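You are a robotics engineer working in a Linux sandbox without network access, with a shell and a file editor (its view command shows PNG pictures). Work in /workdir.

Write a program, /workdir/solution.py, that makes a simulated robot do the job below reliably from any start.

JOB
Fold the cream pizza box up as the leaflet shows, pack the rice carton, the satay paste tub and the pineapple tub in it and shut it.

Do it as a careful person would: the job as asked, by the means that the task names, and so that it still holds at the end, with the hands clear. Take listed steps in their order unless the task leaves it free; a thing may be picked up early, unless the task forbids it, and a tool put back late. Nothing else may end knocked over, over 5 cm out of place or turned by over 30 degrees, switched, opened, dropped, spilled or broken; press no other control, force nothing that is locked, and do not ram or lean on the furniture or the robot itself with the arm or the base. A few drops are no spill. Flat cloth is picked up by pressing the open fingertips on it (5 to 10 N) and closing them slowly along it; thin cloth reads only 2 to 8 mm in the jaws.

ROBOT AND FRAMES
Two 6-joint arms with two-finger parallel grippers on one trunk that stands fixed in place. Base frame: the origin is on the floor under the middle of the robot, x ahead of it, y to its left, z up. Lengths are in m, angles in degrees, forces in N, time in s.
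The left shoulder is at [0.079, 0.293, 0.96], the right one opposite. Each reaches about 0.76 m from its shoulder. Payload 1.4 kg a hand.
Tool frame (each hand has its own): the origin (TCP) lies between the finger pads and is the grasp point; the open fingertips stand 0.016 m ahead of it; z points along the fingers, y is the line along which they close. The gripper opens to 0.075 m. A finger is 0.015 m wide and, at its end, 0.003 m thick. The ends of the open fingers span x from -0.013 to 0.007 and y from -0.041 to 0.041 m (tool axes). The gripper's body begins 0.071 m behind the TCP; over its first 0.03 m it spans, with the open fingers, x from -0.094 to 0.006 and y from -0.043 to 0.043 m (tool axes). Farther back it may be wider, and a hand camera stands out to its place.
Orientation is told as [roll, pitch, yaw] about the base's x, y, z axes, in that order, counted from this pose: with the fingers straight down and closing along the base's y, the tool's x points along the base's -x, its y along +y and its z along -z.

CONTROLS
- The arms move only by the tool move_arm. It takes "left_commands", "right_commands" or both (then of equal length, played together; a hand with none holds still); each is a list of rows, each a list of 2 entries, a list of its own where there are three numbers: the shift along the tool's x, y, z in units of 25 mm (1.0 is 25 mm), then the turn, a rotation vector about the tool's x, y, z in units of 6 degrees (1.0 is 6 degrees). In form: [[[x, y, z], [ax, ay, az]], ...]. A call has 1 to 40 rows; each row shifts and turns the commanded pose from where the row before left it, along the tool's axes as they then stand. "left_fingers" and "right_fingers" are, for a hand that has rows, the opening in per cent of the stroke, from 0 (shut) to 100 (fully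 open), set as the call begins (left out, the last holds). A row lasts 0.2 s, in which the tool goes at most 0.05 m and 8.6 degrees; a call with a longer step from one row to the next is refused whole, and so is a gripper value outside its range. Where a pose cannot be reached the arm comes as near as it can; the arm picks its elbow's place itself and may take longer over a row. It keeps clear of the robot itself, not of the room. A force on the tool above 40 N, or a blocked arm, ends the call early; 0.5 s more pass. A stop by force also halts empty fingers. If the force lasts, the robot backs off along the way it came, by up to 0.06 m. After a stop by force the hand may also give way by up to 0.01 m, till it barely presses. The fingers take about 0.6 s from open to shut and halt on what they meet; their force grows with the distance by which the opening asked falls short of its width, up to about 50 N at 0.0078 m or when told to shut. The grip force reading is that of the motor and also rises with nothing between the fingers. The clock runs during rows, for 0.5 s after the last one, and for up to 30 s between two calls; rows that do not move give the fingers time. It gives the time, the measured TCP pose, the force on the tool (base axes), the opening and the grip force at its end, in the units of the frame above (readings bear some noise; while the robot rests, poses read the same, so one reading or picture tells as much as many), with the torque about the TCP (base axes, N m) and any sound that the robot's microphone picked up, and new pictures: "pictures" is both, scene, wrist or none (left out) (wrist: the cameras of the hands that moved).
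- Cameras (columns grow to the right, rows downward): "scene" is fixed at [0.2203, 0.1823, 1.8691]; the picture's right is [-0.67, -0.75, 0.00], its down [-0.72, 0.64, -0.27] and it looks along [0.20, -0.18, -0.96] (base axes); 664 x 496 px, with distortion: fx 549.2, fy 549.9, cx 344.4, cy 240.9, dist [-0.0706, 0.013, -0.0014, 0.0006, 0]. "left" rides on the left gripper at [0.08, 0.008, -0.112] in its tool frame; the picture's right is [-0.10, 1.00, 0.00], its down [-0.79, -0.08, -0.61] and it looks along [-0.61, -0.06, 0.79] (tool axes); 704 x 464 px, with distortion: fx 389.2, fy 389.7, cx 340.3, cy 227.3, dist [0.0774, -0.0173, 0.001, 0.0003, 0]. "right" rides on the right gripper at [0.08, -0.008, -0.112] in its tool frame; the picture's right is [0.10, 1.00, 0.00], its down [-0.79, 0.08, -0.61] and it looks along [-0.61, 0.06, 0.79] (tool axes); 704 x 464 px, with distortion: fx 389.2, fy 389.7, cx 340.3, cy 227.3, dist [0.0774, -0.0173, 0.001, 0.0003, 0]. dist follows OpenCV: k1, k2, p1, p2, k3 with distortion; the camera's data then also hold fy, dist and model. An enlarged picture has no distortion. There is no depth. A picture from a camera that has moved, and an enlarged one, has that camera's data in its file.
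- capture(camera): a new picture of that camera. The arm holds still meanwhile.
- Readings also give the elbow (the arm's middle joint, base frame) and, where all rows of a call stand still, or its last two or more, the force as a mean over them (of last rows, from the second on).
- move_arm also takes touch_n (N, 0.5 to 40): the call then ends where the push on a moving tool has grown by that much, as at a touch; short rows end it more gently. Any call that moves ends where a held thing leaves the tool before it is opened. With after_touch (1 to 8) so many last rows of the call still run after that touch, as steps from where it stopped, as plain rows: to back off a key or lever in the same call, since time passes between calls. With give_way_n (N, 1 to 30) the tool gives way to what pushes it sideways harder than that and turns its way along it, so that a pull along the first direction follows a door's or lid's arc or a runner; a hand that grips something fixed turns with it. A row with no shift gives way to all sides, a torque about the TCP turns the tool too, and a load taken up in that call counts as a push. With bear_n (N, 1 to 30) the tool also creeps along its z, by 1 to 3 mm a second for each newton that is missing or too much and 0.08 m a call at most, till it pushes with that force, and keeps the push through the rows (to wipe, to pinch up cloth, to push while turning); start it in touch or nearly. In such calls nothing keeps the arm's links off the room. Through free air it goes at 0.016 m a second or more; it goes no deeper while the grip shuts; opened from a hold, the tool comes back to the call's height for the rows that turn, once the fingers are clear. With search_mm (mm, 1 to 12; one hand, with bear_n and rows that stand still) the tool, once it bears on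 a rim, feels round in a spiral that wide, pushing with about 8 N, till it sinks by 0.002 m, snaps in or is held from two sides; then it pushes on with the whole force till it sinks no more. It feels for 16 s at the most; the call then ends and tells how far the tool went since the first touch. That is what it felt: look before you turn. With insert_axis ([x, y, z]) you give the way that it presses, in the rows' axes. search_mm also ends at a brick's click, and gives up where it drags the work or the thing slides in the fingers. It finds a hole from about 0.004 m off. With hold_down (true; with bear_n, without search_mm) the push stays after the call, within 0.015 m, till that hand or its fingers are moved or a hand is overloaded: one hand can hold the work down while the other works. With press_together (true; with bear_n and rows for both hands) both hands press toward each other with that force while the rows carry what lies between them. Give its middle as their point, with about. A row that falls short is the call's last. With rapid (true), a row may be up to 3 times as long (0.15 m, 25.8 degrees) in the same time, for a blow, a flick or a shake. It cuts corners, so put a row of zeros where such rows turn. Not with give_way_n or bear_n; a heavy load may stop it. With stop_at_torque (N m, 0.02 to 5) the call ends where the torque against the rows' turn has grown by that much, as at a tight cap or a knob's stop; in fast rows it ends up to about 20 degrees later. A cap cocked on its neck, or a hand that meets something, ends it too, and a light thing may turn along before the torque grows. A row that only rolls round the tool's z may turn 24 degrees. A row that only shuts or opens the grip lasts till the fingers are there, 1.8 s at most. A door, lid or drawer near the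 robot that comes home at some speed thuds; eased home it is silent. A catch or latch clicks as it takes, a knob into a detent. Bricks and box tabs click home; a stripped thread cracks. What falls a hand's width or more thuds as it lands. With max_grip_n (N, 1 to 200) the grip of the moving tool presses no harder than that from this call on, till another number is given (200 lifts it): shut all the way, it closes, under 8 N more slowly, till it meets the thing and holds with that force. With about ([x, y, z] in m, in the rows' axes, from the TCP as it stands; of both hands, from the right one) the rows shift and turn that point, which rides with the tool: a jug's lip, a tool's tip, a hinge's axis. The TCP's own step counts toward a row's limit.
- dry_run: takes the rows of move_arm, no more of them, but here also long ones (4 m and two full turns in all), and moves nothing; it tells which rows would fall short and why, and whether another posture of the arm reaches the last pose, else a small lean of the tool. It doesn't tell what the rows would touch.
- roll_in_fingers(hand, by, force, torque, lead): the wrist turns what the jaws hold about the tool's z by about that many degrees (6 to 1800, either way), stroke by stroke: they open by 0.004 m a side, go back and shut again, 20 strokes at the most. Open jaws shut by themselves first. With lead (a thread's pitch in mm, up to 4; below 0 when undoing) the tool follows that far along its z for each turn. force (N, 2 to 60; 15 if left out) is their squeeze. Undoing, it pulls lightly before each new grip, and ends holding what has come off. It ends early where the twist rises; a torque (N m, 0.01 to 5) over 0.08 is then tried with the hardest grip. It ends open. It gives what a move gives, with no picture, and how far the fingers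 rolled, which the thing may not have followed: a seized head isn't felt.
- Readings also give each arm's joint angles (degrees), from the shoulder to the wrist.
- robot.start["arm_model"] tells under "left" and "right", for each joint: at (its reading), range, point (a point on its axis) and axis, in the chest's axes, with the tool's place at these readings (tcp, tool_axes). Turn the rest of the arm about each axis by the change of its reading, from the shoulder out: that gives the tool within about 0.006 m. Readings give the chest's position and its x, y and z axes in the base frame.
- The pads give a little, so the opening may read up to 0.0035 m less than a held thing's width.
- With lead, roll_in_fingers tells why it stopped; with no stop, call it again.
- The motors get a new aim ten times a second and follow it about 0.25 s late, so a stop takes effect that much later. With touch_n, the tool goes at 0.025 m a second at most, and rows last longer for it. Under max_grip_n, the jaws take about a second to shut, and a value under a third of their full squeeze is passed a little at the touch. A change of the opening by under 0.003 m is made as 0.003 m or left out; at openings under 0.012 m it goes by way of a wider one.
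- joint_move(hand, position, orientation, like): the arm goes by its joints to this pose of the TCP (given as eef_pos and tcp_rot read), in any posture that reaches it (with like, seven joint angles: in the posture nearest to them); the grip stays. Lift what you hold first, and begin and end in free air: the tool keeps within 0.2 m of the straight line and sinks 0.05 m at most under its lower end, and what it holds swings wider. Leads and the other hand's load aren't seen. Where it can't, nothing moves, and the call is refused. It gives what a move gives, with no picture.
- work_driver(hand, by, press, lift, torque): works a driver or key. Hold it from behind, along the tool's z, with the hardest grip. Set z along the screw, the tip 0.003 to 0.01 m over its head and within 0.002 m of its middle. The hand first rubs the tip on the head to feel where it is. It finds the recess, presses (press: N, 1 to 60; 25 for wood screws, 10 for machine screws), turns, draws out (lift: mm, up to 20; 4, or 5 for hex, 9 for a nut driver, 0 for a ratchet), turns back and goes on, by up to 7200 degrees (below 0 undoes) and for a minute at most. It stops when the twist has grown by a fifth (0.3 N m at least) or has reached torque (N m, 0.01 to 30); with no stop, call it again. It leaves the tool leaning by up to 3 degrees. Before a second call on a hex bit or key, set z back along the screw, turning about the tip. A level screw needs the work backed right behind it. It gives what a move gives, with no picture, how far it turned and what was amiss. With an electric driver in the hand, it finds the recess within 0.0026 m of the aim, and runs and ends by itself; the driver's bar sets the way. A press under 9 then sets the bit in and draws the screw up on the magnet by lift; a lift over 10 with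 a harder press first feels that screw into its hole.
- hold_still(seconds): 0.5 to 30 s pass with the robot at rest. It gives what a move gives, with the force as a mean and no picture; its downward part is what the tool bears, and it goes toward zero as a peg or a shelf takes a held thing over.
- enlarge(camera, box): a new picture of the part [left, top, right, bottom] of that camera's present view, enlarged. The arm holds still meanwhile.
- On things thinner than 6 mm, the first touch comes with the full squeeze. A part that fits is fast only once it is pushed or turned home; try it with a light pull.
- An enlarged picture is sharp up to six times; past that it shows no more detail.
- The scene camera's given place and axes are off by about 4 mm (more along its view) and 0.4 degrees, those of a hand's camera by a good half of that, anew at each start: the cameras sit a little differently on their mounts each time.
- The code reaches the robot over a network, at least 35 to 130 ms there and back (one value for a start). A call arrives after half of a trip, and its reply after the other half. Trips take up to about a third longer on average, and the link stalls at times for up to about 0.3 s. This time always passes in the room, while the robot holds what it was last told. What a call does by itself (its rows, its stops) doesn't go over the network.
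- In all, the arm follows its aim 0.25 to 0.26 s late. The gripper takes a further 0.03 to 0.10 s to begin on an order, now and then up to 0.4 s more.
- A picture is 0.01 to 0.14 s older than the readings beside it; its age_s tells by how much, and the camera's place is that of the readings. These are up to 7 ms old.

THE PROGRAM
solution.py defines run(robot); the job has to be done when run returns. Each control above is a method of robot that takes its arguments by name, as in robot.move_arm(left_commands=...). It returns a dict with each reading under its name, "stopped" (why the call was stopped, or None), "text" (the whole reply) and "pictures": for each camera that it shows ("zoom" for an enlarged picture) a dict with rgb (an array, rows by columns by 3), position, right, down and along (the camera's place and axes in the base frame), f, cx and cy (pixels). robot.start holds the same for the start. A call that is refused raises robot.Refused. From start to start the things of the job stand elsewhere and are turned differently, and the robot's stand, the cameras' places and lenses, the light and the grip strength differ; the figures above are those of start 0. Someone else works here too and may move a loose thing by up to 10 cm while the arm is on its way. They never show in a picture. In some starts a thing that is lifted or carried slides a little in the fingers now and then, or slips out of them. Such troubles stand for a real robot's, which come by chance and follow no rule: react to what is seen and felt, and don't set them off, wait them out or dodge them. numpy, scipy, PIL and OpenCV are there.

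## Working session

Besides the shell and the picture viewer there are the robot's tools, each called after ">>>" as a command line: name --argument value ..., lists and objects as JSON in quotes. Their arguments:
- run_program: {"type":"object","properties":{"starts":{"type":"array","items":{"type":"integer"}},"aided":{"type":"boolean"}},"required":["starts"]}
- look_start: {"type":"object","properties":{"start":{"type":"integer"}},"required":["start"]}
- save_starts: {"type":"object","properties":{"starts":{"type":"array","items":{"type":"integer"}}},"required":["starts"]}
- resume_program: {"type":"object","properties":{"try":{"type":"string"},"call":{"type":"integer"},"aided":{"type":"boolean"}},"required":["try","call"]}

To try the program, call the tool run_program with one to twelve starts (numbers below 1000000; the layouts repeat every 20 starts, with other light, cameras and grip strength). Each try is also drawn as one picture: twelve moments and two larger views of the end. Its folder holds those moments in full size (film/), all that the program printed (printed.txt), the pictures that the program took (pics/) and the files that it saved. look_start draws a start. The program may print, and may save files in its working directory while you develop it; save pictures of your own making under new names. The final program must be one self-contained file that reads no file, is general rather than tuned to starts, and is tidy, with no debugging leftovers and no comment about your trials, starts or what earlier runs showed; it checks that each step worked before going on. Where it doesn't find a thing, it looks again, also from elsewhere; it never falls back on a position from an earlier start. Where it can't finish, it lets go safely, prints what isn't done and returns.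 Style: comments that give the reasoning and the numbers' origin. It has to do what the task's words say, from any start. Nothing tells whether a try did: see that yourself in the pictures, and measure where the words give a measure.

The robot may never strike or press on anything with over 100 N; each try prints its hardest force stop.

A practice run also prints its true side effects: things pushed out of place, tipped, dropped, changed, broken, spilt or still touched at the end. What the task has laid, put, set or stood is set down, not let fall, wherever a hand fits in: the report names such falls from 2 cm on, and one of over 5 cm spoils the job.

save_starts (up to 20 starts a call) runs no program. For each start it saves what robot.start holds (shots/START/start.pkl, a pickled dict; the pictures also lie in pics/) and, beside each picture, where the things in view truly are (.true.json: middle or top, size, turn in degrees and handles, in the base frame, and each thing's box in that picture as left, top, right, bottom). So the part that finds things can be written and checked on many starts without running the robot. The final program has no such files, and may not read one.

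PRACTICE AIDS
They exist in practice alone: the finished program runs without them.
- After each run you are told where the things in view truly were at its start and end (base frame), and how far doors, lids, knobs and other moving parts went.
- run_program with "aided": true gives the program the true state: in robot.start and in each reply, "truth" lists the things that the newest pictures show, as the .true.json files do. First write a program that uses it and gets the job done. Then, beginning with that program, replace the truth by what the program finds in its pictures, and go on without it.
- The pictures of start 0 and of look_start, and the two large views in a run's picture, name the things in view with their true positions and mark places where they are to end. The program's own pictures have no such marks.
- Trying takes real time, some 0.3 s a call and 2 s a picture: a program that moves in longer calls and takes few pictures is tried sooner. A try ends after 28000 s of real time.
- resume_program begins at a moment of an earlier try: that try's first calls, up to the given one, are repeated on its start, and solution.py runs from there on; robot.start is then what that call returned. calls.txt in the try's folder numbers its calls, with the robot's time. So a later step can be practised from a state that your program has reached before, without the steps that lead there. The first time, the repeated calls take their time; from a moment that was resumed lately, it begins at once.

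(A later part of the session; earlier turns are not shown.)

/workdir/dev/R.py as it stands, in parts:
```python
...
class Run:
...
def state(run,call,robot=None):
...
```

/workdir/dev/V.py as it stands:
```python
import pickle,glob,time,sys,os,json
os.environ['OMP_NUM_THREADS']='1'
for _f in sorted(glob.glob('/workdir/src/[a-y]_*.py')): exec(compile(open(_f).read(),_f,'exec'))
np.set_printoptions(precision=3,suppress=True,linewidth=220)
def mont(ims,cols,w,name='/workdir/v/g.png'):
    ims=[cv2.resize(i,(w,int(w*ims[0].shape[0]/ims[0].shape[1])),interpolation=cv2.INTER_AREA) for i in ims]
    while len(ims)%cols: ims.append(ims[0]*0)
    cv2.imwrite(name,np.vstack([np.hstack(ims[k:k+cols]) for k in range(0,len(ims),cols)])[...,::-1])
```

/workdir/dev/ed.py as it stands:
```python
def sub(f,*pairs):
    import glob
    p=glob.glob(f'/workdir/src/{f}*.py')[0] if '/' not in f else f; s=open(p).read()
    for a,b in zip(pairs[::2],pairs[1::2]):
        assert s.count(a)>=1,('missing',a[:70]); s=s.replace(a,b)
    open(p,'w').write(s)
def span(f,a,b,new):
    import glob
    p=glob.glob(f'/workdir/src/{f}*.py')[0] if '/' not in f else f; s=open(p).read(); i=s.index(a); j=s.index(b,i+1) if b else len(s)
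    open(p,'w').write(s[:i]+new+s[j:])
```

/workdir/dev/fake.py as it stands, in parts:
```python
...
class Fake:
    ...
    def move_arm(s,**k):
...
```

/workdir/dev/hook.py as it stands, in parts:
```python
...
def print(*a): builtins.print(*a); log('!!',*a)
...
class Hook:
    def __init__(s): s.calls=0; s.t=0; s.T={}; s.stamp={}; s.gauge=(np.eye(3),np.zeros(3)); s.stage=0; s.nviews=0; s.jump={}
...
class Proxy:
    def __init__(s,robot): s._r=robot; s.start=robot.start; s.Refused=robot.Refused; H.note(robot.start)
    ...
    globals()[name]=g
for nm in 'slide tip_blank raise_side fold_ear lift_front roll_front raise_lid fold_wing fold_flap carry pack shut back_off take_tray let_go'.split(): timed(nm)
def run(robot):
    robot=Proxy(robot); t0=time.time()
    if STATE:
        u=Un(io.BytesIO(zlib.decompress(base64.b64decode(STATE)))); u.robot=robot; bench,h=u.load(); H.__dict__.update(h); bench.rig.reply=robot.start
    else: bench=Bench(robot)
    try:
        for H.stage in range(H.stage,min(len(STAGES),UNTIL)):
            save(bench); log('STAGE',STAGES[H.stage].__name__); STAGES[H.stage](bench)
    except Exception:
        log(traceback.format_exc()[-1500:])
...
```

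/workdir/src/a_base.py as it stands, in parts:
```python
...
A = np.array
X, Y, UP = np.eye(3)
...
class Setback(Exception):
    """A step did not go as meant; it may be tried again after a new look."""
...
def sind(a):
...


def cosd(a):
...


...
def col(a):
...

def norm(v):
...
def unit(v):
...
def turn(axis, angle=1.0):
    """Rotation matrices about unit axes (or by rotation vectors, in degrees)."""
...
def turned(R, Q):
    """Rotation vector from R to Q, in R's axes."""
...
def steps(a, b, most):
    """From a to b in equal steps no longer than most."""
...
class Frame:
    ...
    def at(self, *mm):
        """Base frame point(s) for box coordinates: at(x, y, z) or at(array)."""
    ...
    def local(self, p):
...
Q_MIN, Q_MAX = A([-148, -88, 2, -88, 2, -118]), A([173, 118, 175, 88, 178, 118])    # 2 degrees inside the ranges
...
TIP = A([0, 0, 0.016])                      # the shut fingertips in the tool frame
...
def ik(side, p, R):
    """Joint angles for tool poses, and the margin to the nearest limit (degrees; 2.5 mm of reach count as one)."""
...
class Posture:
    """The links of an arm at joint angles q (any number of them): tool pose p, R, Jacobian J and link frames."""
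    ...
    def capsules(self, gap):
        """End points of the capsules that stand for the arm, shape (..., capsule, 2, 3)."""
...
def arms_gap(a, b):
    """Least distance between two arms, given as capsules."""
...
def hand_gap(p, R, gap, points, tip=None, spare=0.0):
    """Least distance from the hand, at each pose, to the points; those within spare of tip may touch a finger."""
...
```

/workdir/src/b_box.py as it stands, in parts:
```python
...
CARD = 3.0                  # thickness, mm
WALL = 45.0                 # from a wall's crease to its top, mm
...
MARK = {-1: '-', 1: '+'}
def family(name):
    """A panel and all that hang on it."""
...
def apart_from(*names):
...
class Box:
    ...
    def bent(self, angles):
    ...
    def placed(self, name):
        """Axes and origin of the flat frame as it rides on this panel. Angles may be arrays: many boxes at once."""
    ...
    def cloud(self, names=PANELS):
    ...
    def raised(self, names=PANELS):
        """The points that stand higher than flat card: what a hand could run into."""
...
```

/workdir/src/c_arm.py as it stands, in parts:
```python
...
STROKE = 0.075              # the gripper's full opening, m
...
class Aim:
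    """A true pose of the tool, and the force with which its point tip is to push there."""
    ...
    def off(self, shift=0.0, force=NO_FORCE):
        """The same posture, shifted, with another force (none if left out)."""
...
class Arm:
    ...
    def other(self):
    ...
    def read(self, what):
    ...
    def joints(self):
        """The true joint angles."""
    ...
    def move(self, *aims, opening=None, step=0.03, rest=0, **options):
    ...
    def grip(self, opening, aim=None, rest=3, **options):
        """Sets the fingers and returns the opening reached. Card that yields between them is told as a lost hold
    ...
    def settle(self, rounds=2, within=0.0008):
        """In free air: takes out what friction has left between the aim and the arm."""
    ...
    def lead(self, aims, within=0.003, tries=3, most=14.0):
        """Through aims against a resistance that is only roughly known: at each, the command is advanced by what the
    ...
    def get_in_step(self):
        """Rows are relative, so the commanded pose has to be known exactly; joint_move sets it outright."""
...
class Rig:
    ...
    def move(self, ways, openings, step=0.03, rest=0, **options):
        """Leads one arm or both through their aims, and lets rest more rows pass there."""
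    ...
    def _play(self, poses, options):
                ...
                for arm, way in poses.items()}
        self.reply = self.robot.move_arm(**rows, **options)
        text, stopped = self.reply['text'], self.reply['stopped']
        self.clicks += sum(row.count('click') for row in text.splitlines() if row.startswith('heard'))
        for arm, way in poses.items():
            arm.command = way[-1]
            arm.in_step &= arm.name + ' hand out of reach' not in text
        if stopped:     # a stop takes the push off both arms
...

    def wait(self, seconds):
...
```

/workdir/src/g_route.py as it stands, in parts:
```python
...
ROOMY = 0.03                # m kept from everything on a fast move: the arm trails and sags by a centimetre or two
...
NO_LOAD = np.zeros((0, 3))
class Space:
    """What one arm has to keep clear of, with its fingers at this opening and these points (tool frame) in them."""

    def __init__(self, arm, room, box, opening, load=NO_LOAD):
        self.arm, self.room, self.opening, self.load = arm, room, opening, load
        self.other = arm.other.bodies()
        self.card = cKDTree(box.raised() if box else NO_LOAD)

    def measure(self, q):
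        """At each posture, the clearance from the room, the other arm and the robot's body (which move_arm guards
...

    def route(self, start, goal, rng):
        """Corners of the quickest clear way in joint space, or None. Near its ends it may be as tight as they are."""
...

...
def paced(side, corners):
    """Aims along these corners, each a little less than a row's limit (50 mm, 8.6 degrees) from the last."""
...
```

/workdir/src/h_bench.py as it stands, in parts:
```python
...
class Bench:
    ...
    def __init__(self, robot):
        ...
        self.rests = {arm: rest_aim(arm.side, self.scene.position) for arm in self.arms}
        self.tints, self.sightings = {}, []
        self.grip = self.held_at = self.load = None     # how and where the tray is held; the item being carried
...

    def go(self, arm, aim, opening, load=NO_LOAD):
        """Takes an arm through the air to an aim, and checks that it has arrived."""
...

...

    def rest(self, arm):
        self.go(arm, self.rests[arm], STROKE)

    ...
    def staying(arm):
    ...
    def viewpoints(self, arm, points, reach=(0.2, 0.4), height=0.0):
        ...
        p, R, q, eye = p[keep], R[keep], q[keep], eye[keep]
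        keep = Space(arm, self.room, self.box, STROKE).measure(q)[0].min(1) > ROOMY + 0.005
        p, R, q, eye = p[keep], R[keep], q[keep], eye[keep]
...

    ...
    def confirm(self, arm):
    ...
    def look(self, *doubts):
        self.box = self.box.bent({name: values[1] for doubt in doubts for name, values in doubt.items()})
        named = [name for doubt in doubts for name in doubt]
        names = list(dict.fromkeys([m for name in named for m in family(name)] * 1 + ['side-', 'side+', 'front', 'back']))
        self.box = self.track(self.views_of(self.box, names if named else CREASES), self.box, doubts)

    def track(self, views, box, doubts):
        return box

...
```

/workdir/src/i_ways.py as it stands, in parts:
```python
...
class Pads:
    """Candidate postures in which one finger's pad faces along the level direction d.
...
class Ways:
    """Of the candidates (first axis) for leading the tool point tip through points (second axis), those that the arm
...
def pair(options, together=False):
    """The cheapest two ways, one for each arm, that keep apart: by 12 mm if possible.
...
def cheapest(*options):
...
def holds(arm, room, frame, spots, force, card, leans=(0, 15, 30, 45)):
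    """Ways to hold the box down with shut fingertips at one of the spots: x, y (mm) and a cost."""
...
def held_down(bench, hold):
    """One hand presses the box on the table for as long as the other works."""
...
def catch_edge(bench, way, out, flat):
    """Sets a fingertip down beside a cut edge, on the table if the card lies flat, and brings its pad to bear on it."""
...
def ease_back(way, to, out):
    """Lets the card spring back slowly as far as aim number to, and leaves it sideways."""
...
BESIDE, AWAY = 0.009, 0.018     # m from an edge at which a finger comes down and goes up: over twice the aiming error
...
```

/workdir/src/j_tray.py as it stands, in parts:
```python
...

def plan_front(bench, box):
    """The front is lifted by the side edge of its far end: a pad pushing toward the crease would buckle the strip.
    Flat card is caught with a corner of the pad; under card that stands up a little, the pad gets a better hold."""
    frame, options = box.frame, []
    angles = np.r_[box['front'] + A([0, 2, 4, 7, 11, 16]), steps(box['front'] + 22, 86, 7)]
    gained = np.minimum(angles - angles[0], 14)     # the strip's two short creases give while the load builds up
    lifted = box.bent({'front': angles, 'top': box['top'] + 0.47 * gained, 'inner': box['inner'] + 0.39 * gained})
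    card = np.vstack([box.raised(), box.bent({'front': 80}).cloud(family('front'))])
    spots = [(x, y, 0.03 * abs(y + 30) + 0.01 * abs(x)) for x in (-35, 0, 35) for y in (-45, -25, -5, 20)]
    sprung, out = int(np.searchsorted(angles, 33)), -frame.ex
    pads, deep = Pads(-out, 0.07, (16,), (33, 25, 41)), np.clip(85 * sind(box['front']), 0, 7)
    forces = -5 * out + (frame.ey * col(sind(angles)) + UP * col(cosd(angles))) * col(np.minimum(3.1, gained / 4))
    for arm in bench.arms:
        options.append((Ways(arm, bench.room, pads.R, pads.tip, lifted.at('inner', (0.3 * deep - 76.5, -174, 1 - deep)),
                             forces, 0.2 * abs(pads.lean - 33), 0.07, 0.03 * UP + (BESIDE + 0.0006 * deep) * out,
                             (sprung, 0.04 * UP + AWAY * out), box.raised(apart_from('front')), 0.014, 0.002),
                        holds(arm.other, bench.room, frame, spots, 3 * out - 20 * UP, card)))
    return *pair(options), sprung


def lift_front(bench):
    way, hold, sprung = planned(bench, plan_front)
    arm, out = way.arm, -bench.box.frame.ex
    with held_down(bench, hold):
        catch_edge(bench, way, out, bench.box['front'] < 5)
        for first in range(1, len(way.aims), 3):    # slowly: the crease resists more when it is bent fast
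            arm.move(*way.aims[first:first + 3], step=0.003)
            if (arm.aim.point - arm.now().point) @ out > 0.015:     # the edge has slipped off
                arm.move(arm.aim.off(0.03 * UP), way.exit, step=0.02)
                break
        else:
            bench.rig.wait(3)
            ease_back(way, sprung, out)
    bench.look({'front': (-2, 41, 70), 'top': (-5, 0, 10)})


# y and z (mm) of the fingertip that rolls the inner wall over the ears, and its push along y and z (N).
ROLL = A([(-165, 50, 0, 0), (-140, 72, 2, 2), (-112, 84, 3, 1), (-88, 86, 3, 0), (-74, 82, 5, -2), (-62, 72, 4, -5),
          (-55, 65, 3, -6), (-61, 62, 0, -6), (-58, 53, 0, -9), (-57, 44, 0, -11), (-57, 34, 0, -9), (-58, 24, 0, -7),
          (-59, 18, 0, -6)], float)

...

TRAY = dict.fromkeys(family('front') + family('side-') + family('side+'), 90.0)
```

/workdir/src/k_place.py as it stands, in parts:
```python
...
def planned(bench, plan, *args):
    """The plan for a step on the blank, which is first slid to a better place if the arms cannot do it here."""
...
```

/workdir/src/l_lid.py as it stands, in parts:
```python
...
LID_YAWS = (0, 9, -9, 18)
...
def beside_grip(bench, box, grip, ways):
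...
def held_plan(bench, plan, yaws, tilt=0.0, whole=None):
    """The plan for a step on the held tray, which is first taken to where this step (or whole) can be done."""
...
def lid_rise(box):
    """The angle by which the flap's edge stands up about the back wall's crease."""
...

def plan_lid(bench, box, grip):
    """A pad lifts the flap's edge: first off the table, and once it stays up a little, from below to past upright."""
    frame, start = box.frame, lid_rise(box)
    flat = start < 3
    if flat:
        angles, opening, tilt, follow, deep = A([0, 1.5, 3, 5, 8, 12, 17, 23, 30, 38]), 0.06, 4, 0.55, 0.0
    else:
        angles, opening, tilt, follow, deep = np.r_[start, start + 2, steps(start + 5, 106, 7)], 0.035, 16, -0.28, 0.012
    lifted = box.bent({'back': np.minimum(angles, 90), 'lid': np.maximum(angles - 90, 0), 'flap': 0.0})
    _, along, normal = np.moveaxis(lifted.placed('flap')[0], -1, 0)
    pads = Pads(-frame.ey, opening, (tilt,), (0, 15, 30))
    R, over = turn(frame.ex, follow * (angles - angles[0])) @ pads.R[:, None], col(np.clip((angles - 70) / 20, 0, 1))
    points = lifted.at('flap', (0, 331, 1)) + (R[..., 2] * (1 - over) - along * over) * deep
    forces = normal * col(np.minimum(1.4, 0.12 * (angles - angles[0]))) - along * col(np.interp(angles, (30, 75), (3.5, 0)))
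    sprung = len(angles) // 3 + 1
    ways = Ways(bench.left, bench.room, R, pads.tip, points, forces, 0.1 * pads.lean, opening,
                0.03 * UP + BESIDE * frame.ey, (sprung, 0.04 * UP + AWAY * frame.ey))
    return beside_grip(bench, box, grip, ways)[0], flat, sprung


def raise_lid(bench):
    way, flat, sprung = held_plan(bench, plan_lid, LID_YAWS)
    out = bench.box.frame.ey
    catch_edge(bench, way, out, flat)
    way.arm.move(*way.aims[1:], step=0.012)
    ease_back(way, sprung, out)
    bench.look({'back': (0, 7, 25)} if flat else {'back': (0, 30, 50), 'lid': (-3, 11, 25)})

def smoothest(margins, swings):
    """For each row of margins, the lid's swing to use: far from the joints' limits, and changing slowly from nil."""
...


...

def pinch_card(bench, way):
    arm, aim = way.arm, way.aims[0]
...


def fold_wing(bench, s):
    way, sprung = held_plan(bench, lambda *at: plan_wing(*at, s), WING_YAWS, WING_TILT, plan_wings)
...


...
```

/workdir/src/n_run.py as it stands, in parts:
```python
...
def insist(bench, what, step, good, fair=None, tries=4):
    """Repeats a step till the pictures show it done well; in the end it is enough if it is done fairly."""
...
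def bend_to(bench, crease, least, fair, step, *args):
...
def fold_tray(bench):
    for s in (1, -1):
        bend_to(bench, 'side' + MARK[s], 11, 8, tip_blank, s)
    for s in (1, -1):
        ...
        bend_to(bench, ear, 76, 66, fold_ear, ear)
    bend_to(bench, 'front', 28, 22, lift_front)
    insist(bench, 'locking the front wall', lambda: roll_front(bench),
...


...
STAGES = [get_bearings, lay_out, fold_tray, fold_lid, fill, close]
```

```bash
cd /workdir; cat > /tmp/e.py <<'E'
exec(open('/workdir/dev/ed.py').read())
sub('g_','''    def __init__(self, arm, room, box, opening, load=NO_LOAD):''','''    def __init__(self, arm, room, card, opening, load=NO_LOAD):''',
'''cKDTree(box.raised() if box else NO_LOAD)''','cKDTree(card)',
'''    def route(self, start, goal, rng):''','''    def standoff(self, aim, opening):
        """For a hand close to the card: a pose above or behind it where its fingers may change from this opening to
        the way's and where the way may begin or end. None if it is clear as it is."""
        z = aim.R[:, 2]
        distances = np.arange(0, 0.09, 0.01)
        p = aim.p + A([UP, -z, unit(UP - z)])[:, None] * col(distances)
        card = self.card.data[norm(self.card.data - aim.p) < 0.25]
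        gaps = A([hand_gap(p, aim.R, gap, card) for gap in np.linspace(opening, self.opening, 3)])
        q, margin = ik(self.arm.side, p, aim.R + 0 * col(p))
        others = self.measure(q.reshape(-1, 6))[0][:, 1:].min(1).reshape(margin.shape)
        free = np.all([v >= min(v[0, 0], most) - 0.002 for v, most in ((gaps[0], 0.008), (others, 0.015))], 0) & (margin > 1)
        worth = np.minimum(gaps.min(0), ROOMY) - 0.1 * distances - ~np.logical_and.accumulate(free, 1)
        best = np.unravel_index(worth.argmax(), worth.shape)
        return Aim(p[best], aim.R) if best[1] else None

    def route(self, start, goal, rng):''')
span('h_','    def go(self','    def rest(self','''    def card(self):
        """Where card stands up, or may do so as far as is known."""
        return np.vstack([NO_LOAD] + [box.raised() for box in [self.box] + self.guesses if box])

    def go(self, arm, aim, opening, load=NO_LOAD):
        """Takes an arm through the air to an aim, and checks that it has arrived. A fast arm cuts corners, so the
        pieces close to the card are straight and slow."""
        arm.trim = np.zeros(6)
        space = Space(arm, self.room, self.card(), opening, load)
        start, end = (None if len(load) else space.standoff(*at) for at in
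                      ((arm.now(), arm.read('finger_gap')), (aim, opening)))
        if start:
            arm.move(start, step=0.02)
        for last_try in (False, True):
            if not arm.in_step:
                arm.get_in_step()
            over = end or aim
            corners = self.route(arm, ik(arm.side, over.p, over.R)[0], opening, load)
            try:
                arm.move(*paced(arm.side, corners)[:-1], over, opening=None if len(load) else opening, step=0.049)
                now = arm.now()
                if norm(now.p - over.p) < 0.02 and norm(turned(now.R, over.R)) < 5:
                    break
                arm.in_step = False
                raise Setback(f'the {arm.name} arm has not arrived')
            except Setback:
                if last_try or self.rig.reply['stopped']:
                    raise
        if end:
            arm.move(aim, step=0.02)

    def route(self, arm, goal, opening, load):
        """A clear way for an arm; the other one, if idle and in the way, is sent to rest."""
        for last_try in (arm.other.busy, True):
            space = Space(arm, self.room, self.card(), opening, load)
            if last_try or arms_gap(Posture(arm.side, goal).capsules(opening), space.other).min() > ROOMY:
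                corners = space.route(np.clip(arm.joints(), Q_MIN, Q_MAX), goal, self.rng)
                if corners is not None:
                    return corners
            if last_try:
                raise Setback(f'no clear way for the {arm.name} arm')
            with self.staying(arm):
                self.rest(arm.other)

''')
sub('h_','Space(arm, self.room, self.box, STROKE)','Space(arm, self.room, self.card(), STROKE)',
'self.tints, self.sightings = {}, []','self.tints, self.sightings, self.guesses = {}, [], []',
'''        self.box = self.box.bent({name: values[1] for doubt in doubts for name, values in doubt.items()})
''','''        low, self.box, high = (self.box.bent({name: values[k] for doubt in doubts for name, values in doubt.items()})
                               for k in range(3))
        self.guesses = [low, high]
''','''self.box, doubts)

    def track''','''self.box, doubts)
        self.guesses = []

    def track''')
sub('c_','''        self.reply = self.robot.move_arm(**rows, **options)
''','''        try:
            self.reply = self.robot.move_arm(**rows, **options)
        except self.robot.Refused as refusal:
            raise Setback(str(refusal)) from refusal
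''')
span('j_','def plan_front','TRAY = dict','''def plan_front(bench, box):
    """A pad lifts the far edge of the front strip by friction. Flat card is caught with a corner of the pad; under
    card that stands up a little, the pad gets a better hold."""
    frame, options, out = box.frame, [], -box.frame.ey
    angles = np.r_[box['front'] + A([0, 2, 4, 7, 11, 16]), steps(box['front'] + 22, 76, 7)]
    gained = np.minimum(angles - angles[0], 14)     # the strip's two short creases give while the load builds up
    lifted = box.bent({'front': angles, 'top': box['top'] + 0.47 * gained, 'inner': box['inner'] + 0.39 * gained})
    _, along, normal = np.moveaxis(lifted.placed('inner')[0], -1, 0)
    card = np.vstack([box.raised(), box.bent({'front': 80}).cloud(family('front'))])
    spots = [(x, y, 0.03 * abs(y + 30) + 0.01 * abs(x)) for x in (-35, 0, 35) for y in (-45, -25, -5, 20)]
    sprung, deep = int(np.searchsorted(angles, 30)), np.clip(0.09 * sind(box['front']), 0, 0.01)
    lean = 33 if deep < 0.004 else 15
    pads = Pads(-out, 0.05, (14,), lean + A([0, -8, 8]))
    points = lifted.at('inner', (0, -181.5, 1)) + deep * pads.R[:, None, :, 2]
    forces = normal * col(np.minimum(3.1, gained / 4)) + along * col(np.interp(angles, (25, 60), (4, 0)))
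    for arm in bench.arms:
        options.append((Ways(arm, bench.room, pads.R, pads.tip, points, forces, 0.2 * abs(pads.lean - lean), 0.05,
                             0.03 * UP + (BESIDE + 0.6 * deep) * out, (sprung, 0.04 * UP + AWAY * out),
                             box.raised(apart_from('front')), 0.014, 0.002),
                        holds(arm.other, bench.room, frame, spots, 3 * out - 20 * UP, card)))
    return *pair(options), sprung


def lift_front(bench):
    way, hold, sprung = planned(bench, plan_front)
    arm, out = way.arm, -bench.box.frame.ey
    with held_down(bench, hold):
        catch_edge(bench, way, out, bench.box['front'] < 3)
        for first in range(1, len(way.aims), 3):    # slowly: the crease resists more when it is bent fast
            arm.move(*way.aims[first:first + 3], step=0.003)
            if (arm.aim.point - arm.now().point) @ out > 0.02:      # the edge has slipped off
                arm.move(arm.aim.off(0.03 * UP), way.exit, step=0.02)
                break
        else:
            bench.rig.wait(3)
            ease_back(way, sprung, out)
    bench.look({'front': (-2, 38, 70), 'top': (-5, 0, 10)})


# The fingertip that rolls the front strip: y and z (mm), its push along y and z (N), and the fingers' opening (mm).
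# Pushed over straight away, the strip would drive the ears inward and jam on them. So it is first only curled into
# a hook, and let go. The hook then comes down on the ears from above while the wall still leans out; that presses
# them level. The other finger brings the wall upright, and the first takes the inner wall down.
CURL = A([(-112, 84, 3, 1, 56), (-88, 86, 3, 0, 56), (-74, 82, 5, -2, 56), (-62, 72, 4, -5, 56), (-54, 63, 3, -6, 56),
          (-52, 53, 1, -7, 56), (-52, 46, 0, -7, 56)], float)
UNCURL = A([(-62, 62, 0, -2, 56), (-80, 76, 0, 0, 56), (-112, 84, 0, 0, 56)], float)
LOCK = A([(-90, 78, 1, 0, 56), (-72, 72, 2, -2, 56), (-57, 61, 1, -3, 56), (-52, 51, 1, -4, 56), (-49, 42, 1.5, -8, 54),
          (-48, 33, 1, -9, 43), (-51, 25, -1, -8, 39), (-57, 18, -2, -6, 33)], float)


def plan_roll(bench, box):
    frame, pads = box.frame, Pads(box.frame.ey, 0.0, (0, 6), (-25, -12, 0, 12, 25), (-40, -10, 20))
    rise = steps(min(box['front'], 60), 62, 16)
    start = np.c_[-91 - 95 * cosd(rise), 95 * sind(rise) - 12, np.tile((2, 1, 56), (len(rise), 1))]
    curl = np.vstack([start, CURL, UNCURL] if box['top'] < 45 else [UNCURL[-1:]])
    path = np.vstack([curl, LOCK])
    middles = frame.at(np.c_[0 * path[:, 0], path[:, 0] - path[:, 4] / 2, path[:, 1]])
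    cost = 0.2 * pads.tilt + 0.08 * abs(pads.lean) + 0.03 * abs(pads.place + 10)
    card = np.vstack([box.raised(), box.bent({'front': 90, 'top': 0, 'inner': 0}).cloud(family('front'))])
    spots = [(x, y, 0.01 * abs(y - 30) + 0.01 * abs(x)) for x in (-35, 0, 35) for y in (5, 30, 55)]
    walls = box.raised(['side-', 'side+', 'back ear-', 'back ear+'])
    return *pair((Ways(arm, bench.room, pads.R, pads.tip, middles + (col(pads.place) * frame.ex)[:, None] / 1000,
                       path[:, 2:4] @ [frame.ey, UP], cost, 0.056, -0.02 * frame.ey, (-1, 0.085 * UP - 0.008 * frame.ey),
                       walls, 0.0, 0.006), holds(arm.other, bench.room, frame, spots, -2 * frame.ey - 14 * UP, card))
                 for arm in bench.arms), len(curl)


def roll_front(bench):
    way, hold, curled = planned(bench, plan_roll)
    arm, frame, clicks = way.arm, bench.box.frame, bench.rig.clicks
    with held_down(bench, hold):
        bench.go(arm, way.hover, way.opening)
        arm.move(way.aims[0].off())
        arm.settle()
        if curled > 1:
            arm.lead(way.aims[1:curled - len(UNCURL)], tries=2, most=9)
            bench.rig.wait(2)
            arm.move(*way.aims[curled - len(UNCURL):curled], step=0.015)
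        for aim, opening in zip(way.aims[curled:], LOCK[:, 4] / 1000):
            if abs(opening - arm.read('finger_gap')) > 0.003:
                arm.grip(opening, aim, rest=0)
            lack = arm.lead([aim], tries=2, most=15)
        if lack < 0.012:
            seat_inner_wall(bench, arm, way.aims[-1])
        arm.move(arm.now().off(0.02 * UP), way.exit, step=0.015)
    if bench.rig.clicks > clicks:
        bench.box = bench.box.bent(TRAY)
        bench.look({'front': (40, 90, 95)})
    else:
        bench.look({'front': (0, 55, 95), 'top': (0, 55, 100), 'inner': (0, 20, 100)})


def seat_inner_wall(bench, arm, last):
    """Pinched, the inner wall stands with its tabs on the base. Under a push from above and an easing grip it creeps
    till they find their slots; a fingertip on the wall's top then seats it fully."""
    frame, clicks = bench.box.frame, bench.rig.clicks
    pinch = Aim(last.p + 0.003 * UP - frame.ey * (82 + frame.local(last.p)[1]) / 1000, last.R)
    arm.grip(0.022, pinch.off(0.005 * frame.ey, -6 * UP))
    arm.move(pinch.off(0.005 * frame.ey), rest=1)
    arm.grip(0.0, pinch, max_grip_n=30)
    for push, squeezes in ((16, (18, 13, 10, 7, 4)), (22, (30, 18, 13, 10, 7, 4))):
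        for squeeze in squeezes:
            arm.grip(0.0, pinch.off(force=-push * UP), 5, max_grip_n=squeeze)
        if bench.rig.clicks > clicks:
            break
    arm.grip(0.03, pinch, max_grip_n=200)
    arm.move(pinch.off(0.05 * UP))
    if bench.rig.clicks > clicks:
        top = Aim.at(frame.at(frame.local(pinch.point)[0], -83, WALL + CARD), pinch.R)
        arm.grip(0.0, top.off(0.015 * UP))
        arm.settle(1)
        arm.move(top, top.off(force=-18 * UP), step=0.008, rest=3)
        arm.move(top.off(0.02 * UP), step=0.015)


''')
sub('/workdir/dev/hook.py',"H.__dict__.update(h); bench.rig.reply=robot.start","H.__dict__.update(h); bench.rig.reply=robot.start; bench.__dict__.setdefault('guesses',[])")
E
python3 /tmp/e.py && dev/mk cheat=1 from=065_start0:402 until=3 film=lift_front,roll_front; ls runs | tail -13 | head -3
```

```text
2600 lines
061_start5
062_start14
062_start5
```

>>> resume_program --try "065_start0" --call 402 --aided true

```text
start 0: the program ran to its end; ended at 769 s after 178 calls; force stops 0; side effects: none; picture: runs/072_start0/film.png
truly, at the start (base frame, m): cream pizza box middle [0.525, 0.201, 0.742], turned 5.0 degrees; rice carton middle [0.539, -0.101, 0.764], turned -34.0 degrees; cream pizza box inside top [0.525, 0.203, 0.743], turned 5.0 degrees; satay paste tub middle [0.441, -0.244, 0.765], turned -34.0 degrees; pineapple tub middle [0.489, -0.174, 0.765], turned -34.0 degrees; cream pizza box left side middle [0.422, 0.191, 0.742], turned to -0.0 degrees (shut 90.0, open 0.0); cream pizza box left front ear middle [0.432, 0.08, 0.742], turned to 0.0 degrees (shut 90.0, open 0.0); cream pizza box left back ear middle [0.412, 0.3, 0.742], turned to -0.0 degrees (shut 90.0, open 0.0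); cream pizza box front wall middle [0.535, 0.092, 0.742], turned to -0.0 degrees (shut 90.0, open 0.0); cream pizza box back wall middle [0.515, 0.31, 0.742], turned to -0.0 degrees (shut 90.0, open 0.0); cream pizza box wall top middle [0.538, 0.066, 0.742], turned to 0.0 degrees (shut 90.0, open 0.0); cream pizza box left lid wing middle [0.411, 0.408, 0.741], turned to 0.0 degrees (shut 90.0, open 0.0); cream pizza box inner wall middle [0.54, 0.041, 0.742], turned to 0.0 degrees (shut 90.0, open 0.0); cream pizza box lid middle [0.506, 0.413, 0.741], turned to 0.0 degrees (shut 90.0, open 0.0); cream pizza box right side middle [0.629, 0.211, 0.742], turned to -0.0 degrees (shut 90.0, open 0.0); cream pizza box right front ear middle [0.639, 0.099, 0.742], turned to 0.0 degrees (shut 90.0, open 0.0)
truly, at the end (base frame, m): cream pizza box middle [0.418, 0.155, 0.741], turned -8.0 degrees; rice carton middle [0.539, -0.101, 0.764], turned -34.0 degrees; cream pizza box inside top [0.418, 0.157, 0.743], turned -8.0 degrees; satay paste tub middle [0.441, -0.244, 0.765], turned -34.0 degrees; pineapple tub middle [0.489, -0.174, 0.765], turned -34.0 degrees; cream pizza box left back ear middle [0.371, 0.246, 0.767], turned to 89.0 degrees (shut 90.0, open 0.0); cream pizza box left side middle [0.334, 0.167, 0.764], turned to 81.9 degrees (shut 90.0, open 0.0); cream pizza box back wall middle [0.433, 0.264, 0.742], turned to 1.2 degrees (shut 90.0, open 0.0); cream pizza box right back ear middle [0.491, 0.228, 0.77], turned to 92.0 degrees (shut 90.0, open 0.0); cream pizza box left front ear middle [0.351, 0.08, 0.768], turned to 87.7 degrees (shut 90.0, open 0.0); cream pizza box left lid wing middle [0.354, 0.382, 0.742], turned to 1.0 degrees (shut 90.0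, open 0.0); cream pizza box inner wall middle [0.396, -0.004, 0.742], turned to -0.1 degrees (shut 90.0, open 0.0); cream pizza box right side middle [0.505, 0.144, 0.763], turned to 75.1 degrees (shut 90.0, open 0.0); cream pizza box lid middle [0.447, 0.367, 0.742], turned to -1.5 degrees (shut 90.0, open 0.0); cream pizza box wall top middle [0.4, 0.022, 0.742], turned to -0.3 degrees (shut 90.0, open 0.0); cream pizza box right front ear middle [0.466, 0.063, 0.771], turned to 87.1 degrees (shut 90.0, open 0.0)
truly, parts that move: cream pizza box left side turns from 90 (shut) to 0 (open) degrees: -0 at the start, -0 to 81.9 on the way, 81.9 at the end; cream pizza box left front ear turns from 90 (shut) to 0 (open) degrees: 0 at the start, 0 to 87.8 on the way, 87.7 at the end; cream pizza box left back ear turns from 90 (shut) to 0 (open) degrees: -0 at the start, -0 to 89.1 on the way, 89 at the end; cream pizza box front wall turns from 90 (shut) to 0 (open) degrees: -0 at the start, -0 to 13.7 on the way, 0.2 at the end; cream pizza box back wall turns from 90 (shut) to 0 (open) degrees: -0 at the start, -0 to 1.2 on the way, 1.2 at the end; cream pizza box wall top turns from 90 (shut) to 0 (open) degrees: 0 at the start, -0.5 to 10.1 on the way, -0.3 at the end; cream pizza box left lid wing turns from 90 (shut) to 0 (open) degrees: 0 at the start, 0 to 1.2 on the way, 1 at the end; cream pizza box inner wall turns from 90 (shut) to 0 (open) degrees: 0 at the start, -0.4 to 8.9 on the way, -0.1 at the end
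```

```bash
cd /workdir; dev/lg 072 | cut -c1-200; dev/fl 072 402 450 all | cut -c1-150 | head -24
```

```text
===== 072_start0

[402 597] lift_front  -> 414,159,-8 s-82 fe-88 be-89 s+75 fe+87 be+92
[447 641] lift_front  -> 413,159,-8
[492 684] lift_front  -> 413,159,-8
[536 726] lift_front  -> 413,158,-8
[580 768] Traceback (most recent call last):    File "solution.py", line 2593, in run
    File "solution.py", line 2436, in fold_tray
    File "solution.py", line 2415, in bend_to
    File "solution.py", line 2411, in insist
    raise GiveUp(what)
    <run_path>.GiveUp: folding the front

[580 768] END real 234 cpu 11 mem 186 true [0.413 0.158 -8.129 0.] L-2 s-82 fe-88 be-89 s+75 fe+87 be+92
404 l [-35 -25 43]>[-32 -25 45]F[0 0 0] @414,159,-8 s-82 fe-88 be-89 s+75 fe+87 be+92
406 l [-35 -25 33]>[-33 -25 35]F[0 1 2]  
410 l [-35 -25 11]>[-33 -26 13]F[-1 0 0]  
414 l [-35 -25 3]>[-35 -23 5]F[-1 0 7]  
416 l [-35 -25 3]>[-35 -23 2]F[-1 3 21]  
418 r [-1 -190 31]>[0 -190 34]F[0 -2 0]  
420 r [-1 -190 9]>[0 -190 12]F[0 0 -0]  
424 r [-1 -190 1]>[-2 -190 2]F[-1 -1 5]  
426 r [-1 -181 1]>[-4 -178 3]F[-1 -5 2]  
428 r [-1 -180 18]>[-3 -178 14]F[0 -5 -2]  F4 T2
430 r [-1 -170 46]>[-3 -170 41]F[0 -5 -0]  F14 T10 I9
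432 r [-1 -150 72]>[0 -122 80]F[-1 -1 -1]  F0 T0 I0
434 r [-1 -176 104]>[-3 -175 100]F[0 2 -0]  
436 l [-35 -25 33]>[-37 -24 28]F[-1 1 -1]  
438 r [2 -151 127]>[2 -150 125]F[-1 -1 -0]  
440 r [39 -190 129]>[40 -190 132]F[2 0 0]  
443 l [-37 -24 89]>[-37 -23 85]F[-2 0 -0]  
445 l [-56 78 163]>[-53 79 162]F[1 1 0]  
449 l [-35 -25 43]>[-32 -25 44]F[-1 1 0]  
```

```bash
cd /workdir; cat > /tmp/x1.py <<'E'
def catch_edge(bench, way, out, flat):
    arm, aim, down = way.arm, way.aims[0], -2.0 * UP * flat
    bench.go(arm, way.hover, way.opening)
    beside = out * ((way.hover.p - aim.p) @ out)
    arm.move(aim.off(beside + 0.008 * UP))
    arm.settle()
    arm.move(aim.off(beside), aim.off(beside, down), step=0.003)
    arm.move(aim.off(force=aim.force + down), step=0.004)
    if flat:
        arm.move(aim.off(force=1.5*aim.force - 20*UP), step=0.008, rest=2)
        arm.move(aim.off(force=1.2*aim.force + down), step=0.008)
def fold_tray(bench):
    lift_front(bench)
    raise RuntimeError('stop')
STAGES[2]=fold_tray
E
sed -i 's/for first in range(1, len(way.aims), 3):    # slowly/for first in range(1, len(way.aims), 2):    # slowly/; s/arm.move(\*way.aims\[first:first + 3\], step=0.003)/arm.move(*way.aims[first:first + 2], step=0.003)/' src/j_tray.py; dev/mk cheat=1 from=065_start0:402 until=3 film=lift_front,roll_front extra=/tmp/x1.py
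```

```text
2615 lines
```

>>> resume_program --try "065_start0" --call 402 --aided true

```text
start 0: the program ran to its end; ended at 648 s after 51 calls; force stops 0; side effects: none; picture: runs/073_start0/film.png
truly, at the start (base frame, m): cream pizza box middle [0.525, 0.201, 0.742], turned 5.0 degrees; rice carton middle [0.539, -0.101, 0.764], turned -34.0 degrees; cream pizza box inside top [0.525, 0.203, 0.743], turned 5.0 degrees; satay paste tub middle [0.441, -0.244, 0.765], turned -34.0 degrees; pineapple tub middle [0.489, -0.174, 0.765], turned -34.0 degrees; cream pizza box left side middle [0.422, 0.191, 0.742], turned to -0.0 degrees (shut 90.0, open 0.0); cream pizza box left front ear middle [0.432, 0.08, 0.742], turned to 0.0 degrees (shut 90.0, open 0.0); cream pizza box left back ear middle [0.412, 0.3, 0.742], turned to -0.0 degrees (shut 90.0, open 0.0); cream pizza box front wall middle [0.535, 0.092, 0.742], turned to -0.0 degrees (shut 90.0, open 0.0); cream pizza box back wall middle [0.515, 0.31, 0.742], turned to -0.0 degrees (shut 90.0, open 0.0); cream pizza box wall top middle [0.538, 0.066, 0.742], turned to 0.0 degrees (shut 90.0, open 0.0); cream pizza box left lid wing middle [0.411, 0.408, 0.741], turned to 0.0 degrees (shut 90.0, open 0.0); cream pizza box inner wall middle [0.54, 0.041, 0.742], turned to 0.0 degrees (shut 90.0, open 0.0); cream pizza box lid middle [0.506, 0.413, 0.741], turned to 0.0 degrees (shut 90.0, open 0.0); cream pizza box right side middle [0.629, 0.211, 0.742], turned to -0.0 degrees (shut 90.0, open 0.0); cream pizza box right front ear middle [0.639, 0.099, 0.742], turned to 0.0 degrees (shut 90.0, open 0.0)
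truly, at the end (base frame, m): cream pizza box middle [0.418, 0.156, 0.741], turned -8.0 degrees; rice carton middle [0.539, -0.101, 0.764], turned -34.0 degrees; cream pizza box inside top [0.419, 0.158, 0.743], turned -8.0 degrees; satay paste tub middle [0.441, -0.244, 0.765], turned -34.0 degrees; pineapple tub middle [0.489, -0.174, 0.765], turned -34.0 degrees; cream pizza box left back ear middle [0.371, 0.247, 0.767], turned to 89.0 degrees (shut 90.0, open 0.0); cream pizza box inner wall middle [0.396, -0.003, 0.742], turned to -0.4 degrees (shut 90.0, open 0.0); cream pizza box right front ear middle [0.466, 0.064, 0.771], turned to 87.2 degrees (shut 90.0, open 0.0); cream pizza box wall top middle [0.4, 0.022, 0.742], turned to -0.3 degrees (shut 90.0, open 0.0); cream pizza box front wall middle [0.404, 0.048, 0.742], turned to 0.4 degrees (shut 90.0, open 0.0); cream pizza box left side middle [0.335, 0.168, 0.764], turned to 81.9 degrees (shut 90.0, open 0.0); cream pizza box back wall middle [0.433, 0.264, 0.742], turned to 1.2 degrees (shut 90.0, open 0.0); cream pizza box right back ear middle [0.492, 0.229, 0.77], turned to 92.0 degrees (shut 90.0, open 0.0); cream pizza box left front ear middle [0.351, 0.08, 0.768], turned to 87.8 degrees (shut 90.0, open 0.0); rice kit board middle [0.489, -0.174, 0.744], turned -34.0 degrees; cream pizza box left lid wing middle [0.355, 0.383, 0.742], turned to 1.1 degrees (shut 90.0, open 0.0)
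truly, parts that move: cream pizza box left side turns from 90 (shut) to 0 (open) degrees: -0 at the start, -0 to 81.9 on the way, 81.9 at the end; cream pizza box left front ear turns from 90 (shut) to 0 (open) degrees: 0 at the start, 0 to 87.8 on the way, 87.8 at the end; cream pizza box left back ear turns from 90 (shut) to 0 (open) degrees: -0 at the start, -0 to 89.1 on the way, 89 at the end; cream pizza box front wall turns from 90 (shut) to 0 (open) degrees: -0 at the start, -0 to 13.2 on the way, 0.4 at the end; cream pizza box back wall turns from 90 (shut) to 0 (open) degrees: -0 at the start, -0 to 1.2 on the way, 1.2 at the end; cream pizza box wall top turns from 90 (shut) to 0 (open) degrees: 0 at the start, -0.3 to 10 on the way, -0.3 at the end; cream pizza box left lid wing turns from 90 (shut) to 0 (open) degrees: 0 at the start, 0 to 1.2 on the way, 1.1 at the end; cream pizza box inner wall turns from 90 (shut) to 0 (open) degrees: 0 at the start, -0.4 to 8.9 on the way, -0.4 at the end
```

```bash
cd /workdir; dev/fl 073 422 470 all | cut -c1-150 | head -16
```

```text
424 r [-1 -190 1]>[-2 -191 2]F[-1 -2 6] @414,159,-8 s-82 fe-88 be-89 s+75 fe+87 be+92
426 r [-1 -181 1]>[-3 -178 3]F[0 -4 3]  
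428 r [-1 -181 1]>[-7 -178 0]F[-1 -7 22]  
430 r [-1 -181 1]>[-2 -178 3]F[0 -4 3]  
432 r [-1 -181 11]>[-2 -178 7]F[0 -2 -2]  F2
434 r [-1 -178 27]>[-2 -176 23]F[-1 -4 -0]  F7 T5 I4
436 r [-1 -170 46]>[-1 -170 40]F[0 -5 -1]  F13 T10 I9
438 r [-1 -158 64]>[3 -127 71]F[0 -1 -0]  F0 T0 I0
440 r [-1 -176 104]>[0 -172 101]F[0 0 -1]  
442 l [-34 -25 33]>[-35 -25 31]F[0 0 -1]  
444 r [6 -149 129]>[6 -149 125]F[0 1 -0]  
446 r [40 -190 129]>[41 -189 130]F[-3 -2 -0]  
449 l [-35 -25 91]>[-35 -24 88]F[1 0 -0]  
451 l [-55 78 163]>[-52 78 163]F[-1 0 -1]  
```

```bash
cd /workdir; cp -r src bak/src_0930; cat > /tmp/e.py <<'E'
exec(open('/workdir/dev/ed.py').read())
span('j_','def plan_front','def seat_inner_wall','''def plan_rock(bench, box, wall):
    """Flat card gives a pad next to no hold. So the tray is pinched by an ear and rocked over the wall's crease: the
    table then bends the wall, which afterwards stands up enough for a finger to get under it."""
    frame, end, rise = box.frame, 1 if wall == 'back' else -1, steps(0, 56, 7.5)
    pivot, swing = frame.at(0, end * 86.5, 1.5), turn(-end * frame.ex, rise)
    pads, options = Pads(frame.ey, 0.0, (0,), (-25, -12, 0, 12, 25)), []
    for s in (-1, 1):
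        ear = f'{wall} ear{MARK[s]}'
        point = box.bent({ear: 90}).at(ear, (s * 99, end * 108, 1.5))
        clear = hand_gap(point - pads.R @ TIP, pads.R, 0.036, box.raised(apart_from(ear)))
        keep = clear > 0.005
        options.append(Ways(bench.left if end > 0 else bench.right, bench.room, swing @ pads.R[keep, None], TIP,
                            pivot + swing @ (point - pivot), -UP * col(np.interp(rise, (0, 14), (2, 9))),
                            (0.04 * abs(pads.lean) - 100 * np.minimum(clear, 0.012) + 1.2)[keep], 0.036,
                            0.045 * UP, (0, 0.045 * UP)))
    return cheapest(*options),


def pinch_card(bench, way):
    arm, aim = way.arm, way.aims[0].off()
    bench.go(arm, way.hover, way.opening)
    bench.confirm(arm)
    arm.move(aim.off(0.75 * (way.hover.p - aim.p)))
    arm.settle()
    arm.move(aim, step=0.01)
    arm.settle(1)
    if not 0.001 < arm.grip(0.0, max_grip_n=200) < 0.006:       # the card reads 2 mm
        raise Setback('the card is not between the fingers')


def rock_tray(bench, wall):
    way, = planned(bench, plan_rock, wall)
    bench.rest(way.arm.other)
    pinch_card(bench, way)
    way.arm.move(*way.aims, step=0.012, rest=10)
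    way.arm.move(*[aim.off(force=aim.force / 3) for aim in way.aims[::-1]], way.aims[0].off(), step=0.02)
    way.arm.grip(0.03, rest=2)
    way.arm.move(way.exit, step=0.015)
    bench.look({wall: (-2, 21, 45)})


def plan_push(bench, box, path, opening, tilts):
    """The leading fingertip's way along a path: y and z (mm), its push along y and z (N), the opening (mm)."""
    frame, pads = box.frame, Pads(box.frame.ey, 0.0, (0, 6), (-25, -12, 0, 12, 25), (-40, -10, 20))
    middles = frame.at(np.c_[0 * path[:, 0], path[:, 0] - path[:, 4] / 2, path[:, 1]])
    cost = 0.2 * pads.tilt + 0.08 * abs(pads.lean) + 0.03 * abs(pads.place + 10)
    card = np.vstack([box.raised(), box.bent({'front': 90, 'top': 0, 'inner': 0}).cloud(family('front'))])
    spots = [(x, y, 0.01 * abs(y - 30) + 0.01 * abs(x)) for x in (-35, 0, 35) for y in (5, 30, 55)]
    walls = box.raised(['side-', 'side+', 'back ear-', 'back ear+'])
    return pair((Ways(arm, bench.room, turn(frame.ex, tilts + 0 * path[:, 0]) @ pads.R[:, None], pads.tip,
                      middles + (col(pads.place) * frame.ex)[:, None] / 1000, path[:, 2:4] @ [frame.ey, UP], cost, opening,
                      -0.02 * frame.ey, (-1, UP * (0.105 - path[-1, 1] / 1000)), walls, 0.0, 0.006),
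                 holds(arm.other, bench.room, frame, spots, -2 * frame.ey - 14 * UP, card)) for arm in bench.arms)


# Pushed over in one go, the front strip would drive the ears inward and jam on them. So it is first only curled into
# a hook, and let go. The hook then comes down on the ears from above while the wall still leans out, which presses
# them level. The other finger brings the wall upright, and the first takes the inner wall down.
CURL = A([(-112, 84, 3, 1, 0), (-88, 86, 3, 0, 0), (-74, 82, 5, -2, 0), (-62, 72, 4, -5, 0), (-54, 63, 3, -6, 0),
          (-52, 53, 1, -7, 0), (-52, 46, 0, -7, 0), (-62, 62, 0, -2, 0), (-80, 76, 0, 0, 0), (-112, 84, 0, 0, 0)], float)
LOCK = A([(-112, 80, 0, 0, 56), (-90, 78, 1, 0, 56), (-72, 72, 2, -2, 56), (-57, 61, 1, -3, 56), (-52, 51, 1, -4, 56),
          (-49, 42, 1.5, -8, 54), (-48, 33, 1, -9, 43), (-51, 25, -1, -8, 39), (-57, 18, -2, -6, 33)], float)


def plan_curl(bench, box):
    """The shut fingers first point under the strip's edge, and come upright as it rises."""
    rise = steps(min(box['front'], 55), 62, 9)
    push = np.minimum((rise - rise[0]) / 3.5, 4)
    path = np.vstack([np.c_[-87 - 95 * cosd(rise), 95 * sind(rise) - 11, push, 0.45 * push, 0 * rise], CURL])
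    return plan_push(bench, box, path, 0.0, np.interp(path[:, 0], (-165, -90), (28, 0)))


def curl_front(bench):
    way, hold = planned(bench, plan_curl)
    arm = way.arm
    with held_down(bench, hold):
        bench.go(arm, way.hover, way.opening)
        arm.settle()
        arm.move(*way.aims[:-9], step=0.005)
        arm.lead(way.aims[-9:-3], tries=2, most=9)
        bench.rig.wait(3)
        arm.move(*way.aims[-3:], way.exit, step=0.015)
    bench.look({'front': (5, 54, 75), 'top': (0, 52, 75), 'inner': (-5, 2, 20)})


def lock_front(bench):
    way, hold = planned(bench, plan_push, LOCK, 0.056, 0.0)
    arm, clicks = way.arm, bench.rig.clicks
    with held_down(bench, hold):
        bench.go(arm, way.hover, way.opening)
        arm.move(way.aims[0])
        arm.settle()
        for aim, opening in zip(way.aims[1:], LOCK[1:, 4] / 1000):
            if abs(opening - arm.read('finger_gap')) > 0.003:
                arm.grip(opening, aim, rest=0)
            lack = arm.lead([aim], tries=2, most=15)
        if lack < 0.012:
            seat_inner_wall(bench, arm, way.aims[-1])
        arm.move(arm.now().off(0.02 * UP), way.exit, step=0.015)
    if bench.rig.clicks > clicks:
        bench.box = bench.box.bent(TRAY)
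        bench.look({'front': (40, 90, 95)})
    else:
        bench.look({'front': (0, 55, 95), 'top': (0, 55, 100), 'inner': (0, 20, 100)})


''')
span('l_','def pinch_card','def fold_wing','')
span('l_','def plan_lid','def smoothest','''def plan_lid(bench, box, grip):
    """A pad takes the flap's edge from below, and leads the lid past upright."""
    frame, start = box.frame, lid_rise(box)
    angles = np.r_[start, start + 2, steps(start + 5, 106, 7)]
    lifted = box.bent({'back': np.minimum(angles, 90), 'lid': np.maximum(angles - 90, 0), 'flap': 0.0})
    _, along, normal = np.moveaxis(lifted.placed('flap')[0], -1, 0)
    pads = Pads(-frame.ey, 0.035, (16,), (0, 15, 30))
    R, over = turn(frame.ex, -0.28 * (angles - start)) @ pads.R[:, None], col(np.clip((angles - 70) / 20, 0, 1))
    points = lifted.at('flap', (0, 331, 1)) + 0.014 * (R[..., 2] * (1 - over) - along * over)
    forces = normal * col(np.minimum(1.4, 0.12 * (angles - start))) - along * col(np.interp(angles, (30, 75), (3.5, 0)))
    sprung = int(np.searchsorted(angles, 38))
    ways = Ways(bench.left, bench.room, R, pads.tip, points, forces, 0.1 * pads.lean, 0.035,
                0.03 * UP + AWAY * frame.ey, (sprung, 0.04 * UP + AWAY * frame.ey))
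    return beside_grip(bench, box, grip, ways)[0], sprung


def raise_lid(bench):
    way, sprung = held_plan(bench, plan_lid, LID_YAWS)
    out = bench.box.frame.ey
    catch_edge(bench, way, out, False)
    way.arm.move(*way.aims[1:], step=0.012)
    ease_back(way, sprung, out)
    bench.look({'back': (0, 30, 50), 'lid': (-3, 11, 25)})


''')
span('n_',"    bend_to(bench, 'front', 28","    for s in (1, -1):\n        bend_to(bench, 'wing'",'''    bend_to(bench, 'front', 15, 11, rock_tray, 'front')
    bend_to(bench, 'top', 42, 35, curl_front)
    insist(bench, 'locking the front wall', lambda: lock_front(bench),
           lambda: min(bench.box[name] for name in family('front')) > 78)


def fold_lid(bench):
    bend_to(bench, 'back', 8, 5, rock_tray, 'back')
    insist(bench, 'raising the lid', lambda: raise_lid(bench), lambda: lid_rise(bench.box) > 28)
''')
sub('/workdir/dev/hook.py','lift_front roll_front','rock_tray curl_front lock_front')
E
python3 /tmp/e.py && dev/mk cheat=1 from=065_start0:402 until=3 film=rock_tray,curl_front,lock_front; cat > /tmp/t.py <<'E'
exec(open('/workdir/dev/R.py').read())
import time
r=Run('065_start0'); b=state(r,402); b.guesses=[]
for p,a,box in ((plan_rock,('front',),b.box),(plan_curl,(),b.box.bent({'front':20})),(plan_push,(LOCK,.056,0.),b.box.bent({'front':53,'top':55})),(plan_rock,('back',),b.box.bent(TRAY))):
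    t=time.time()
    try: w=p(b,box,*a); print(p.__name__,w[0].arm.name,w[0].cost,box.frame.local(w[0].aims[0].point),w[0].aims[0].R[:,2]@box.frame.R,time.time()-t)
    except NoWay as e: print(p.__name__,e)
E
python3 /tmp/t.py
```

```text
2601 lines
plan_rock right 2.251260698955331 [-59.512 -83.3    22.306] [ 0.208  0.    -0.978] 0.014596223831176758
plan_curl right 5.989939315634526 [ -40.    -176.271   21.492] [ 0.208  0.547 -0.811] 0.8892960548400879
plan_push right 4.778691580257497 [ -10. -140.   80.] [ 0.423 -0.    -0.906] 0.6170485019683838
plan_rock left 1.1696503833091725 [-56.8  83.3  19. ] [ 0.  0. -1.] 0.014022588729858398
```

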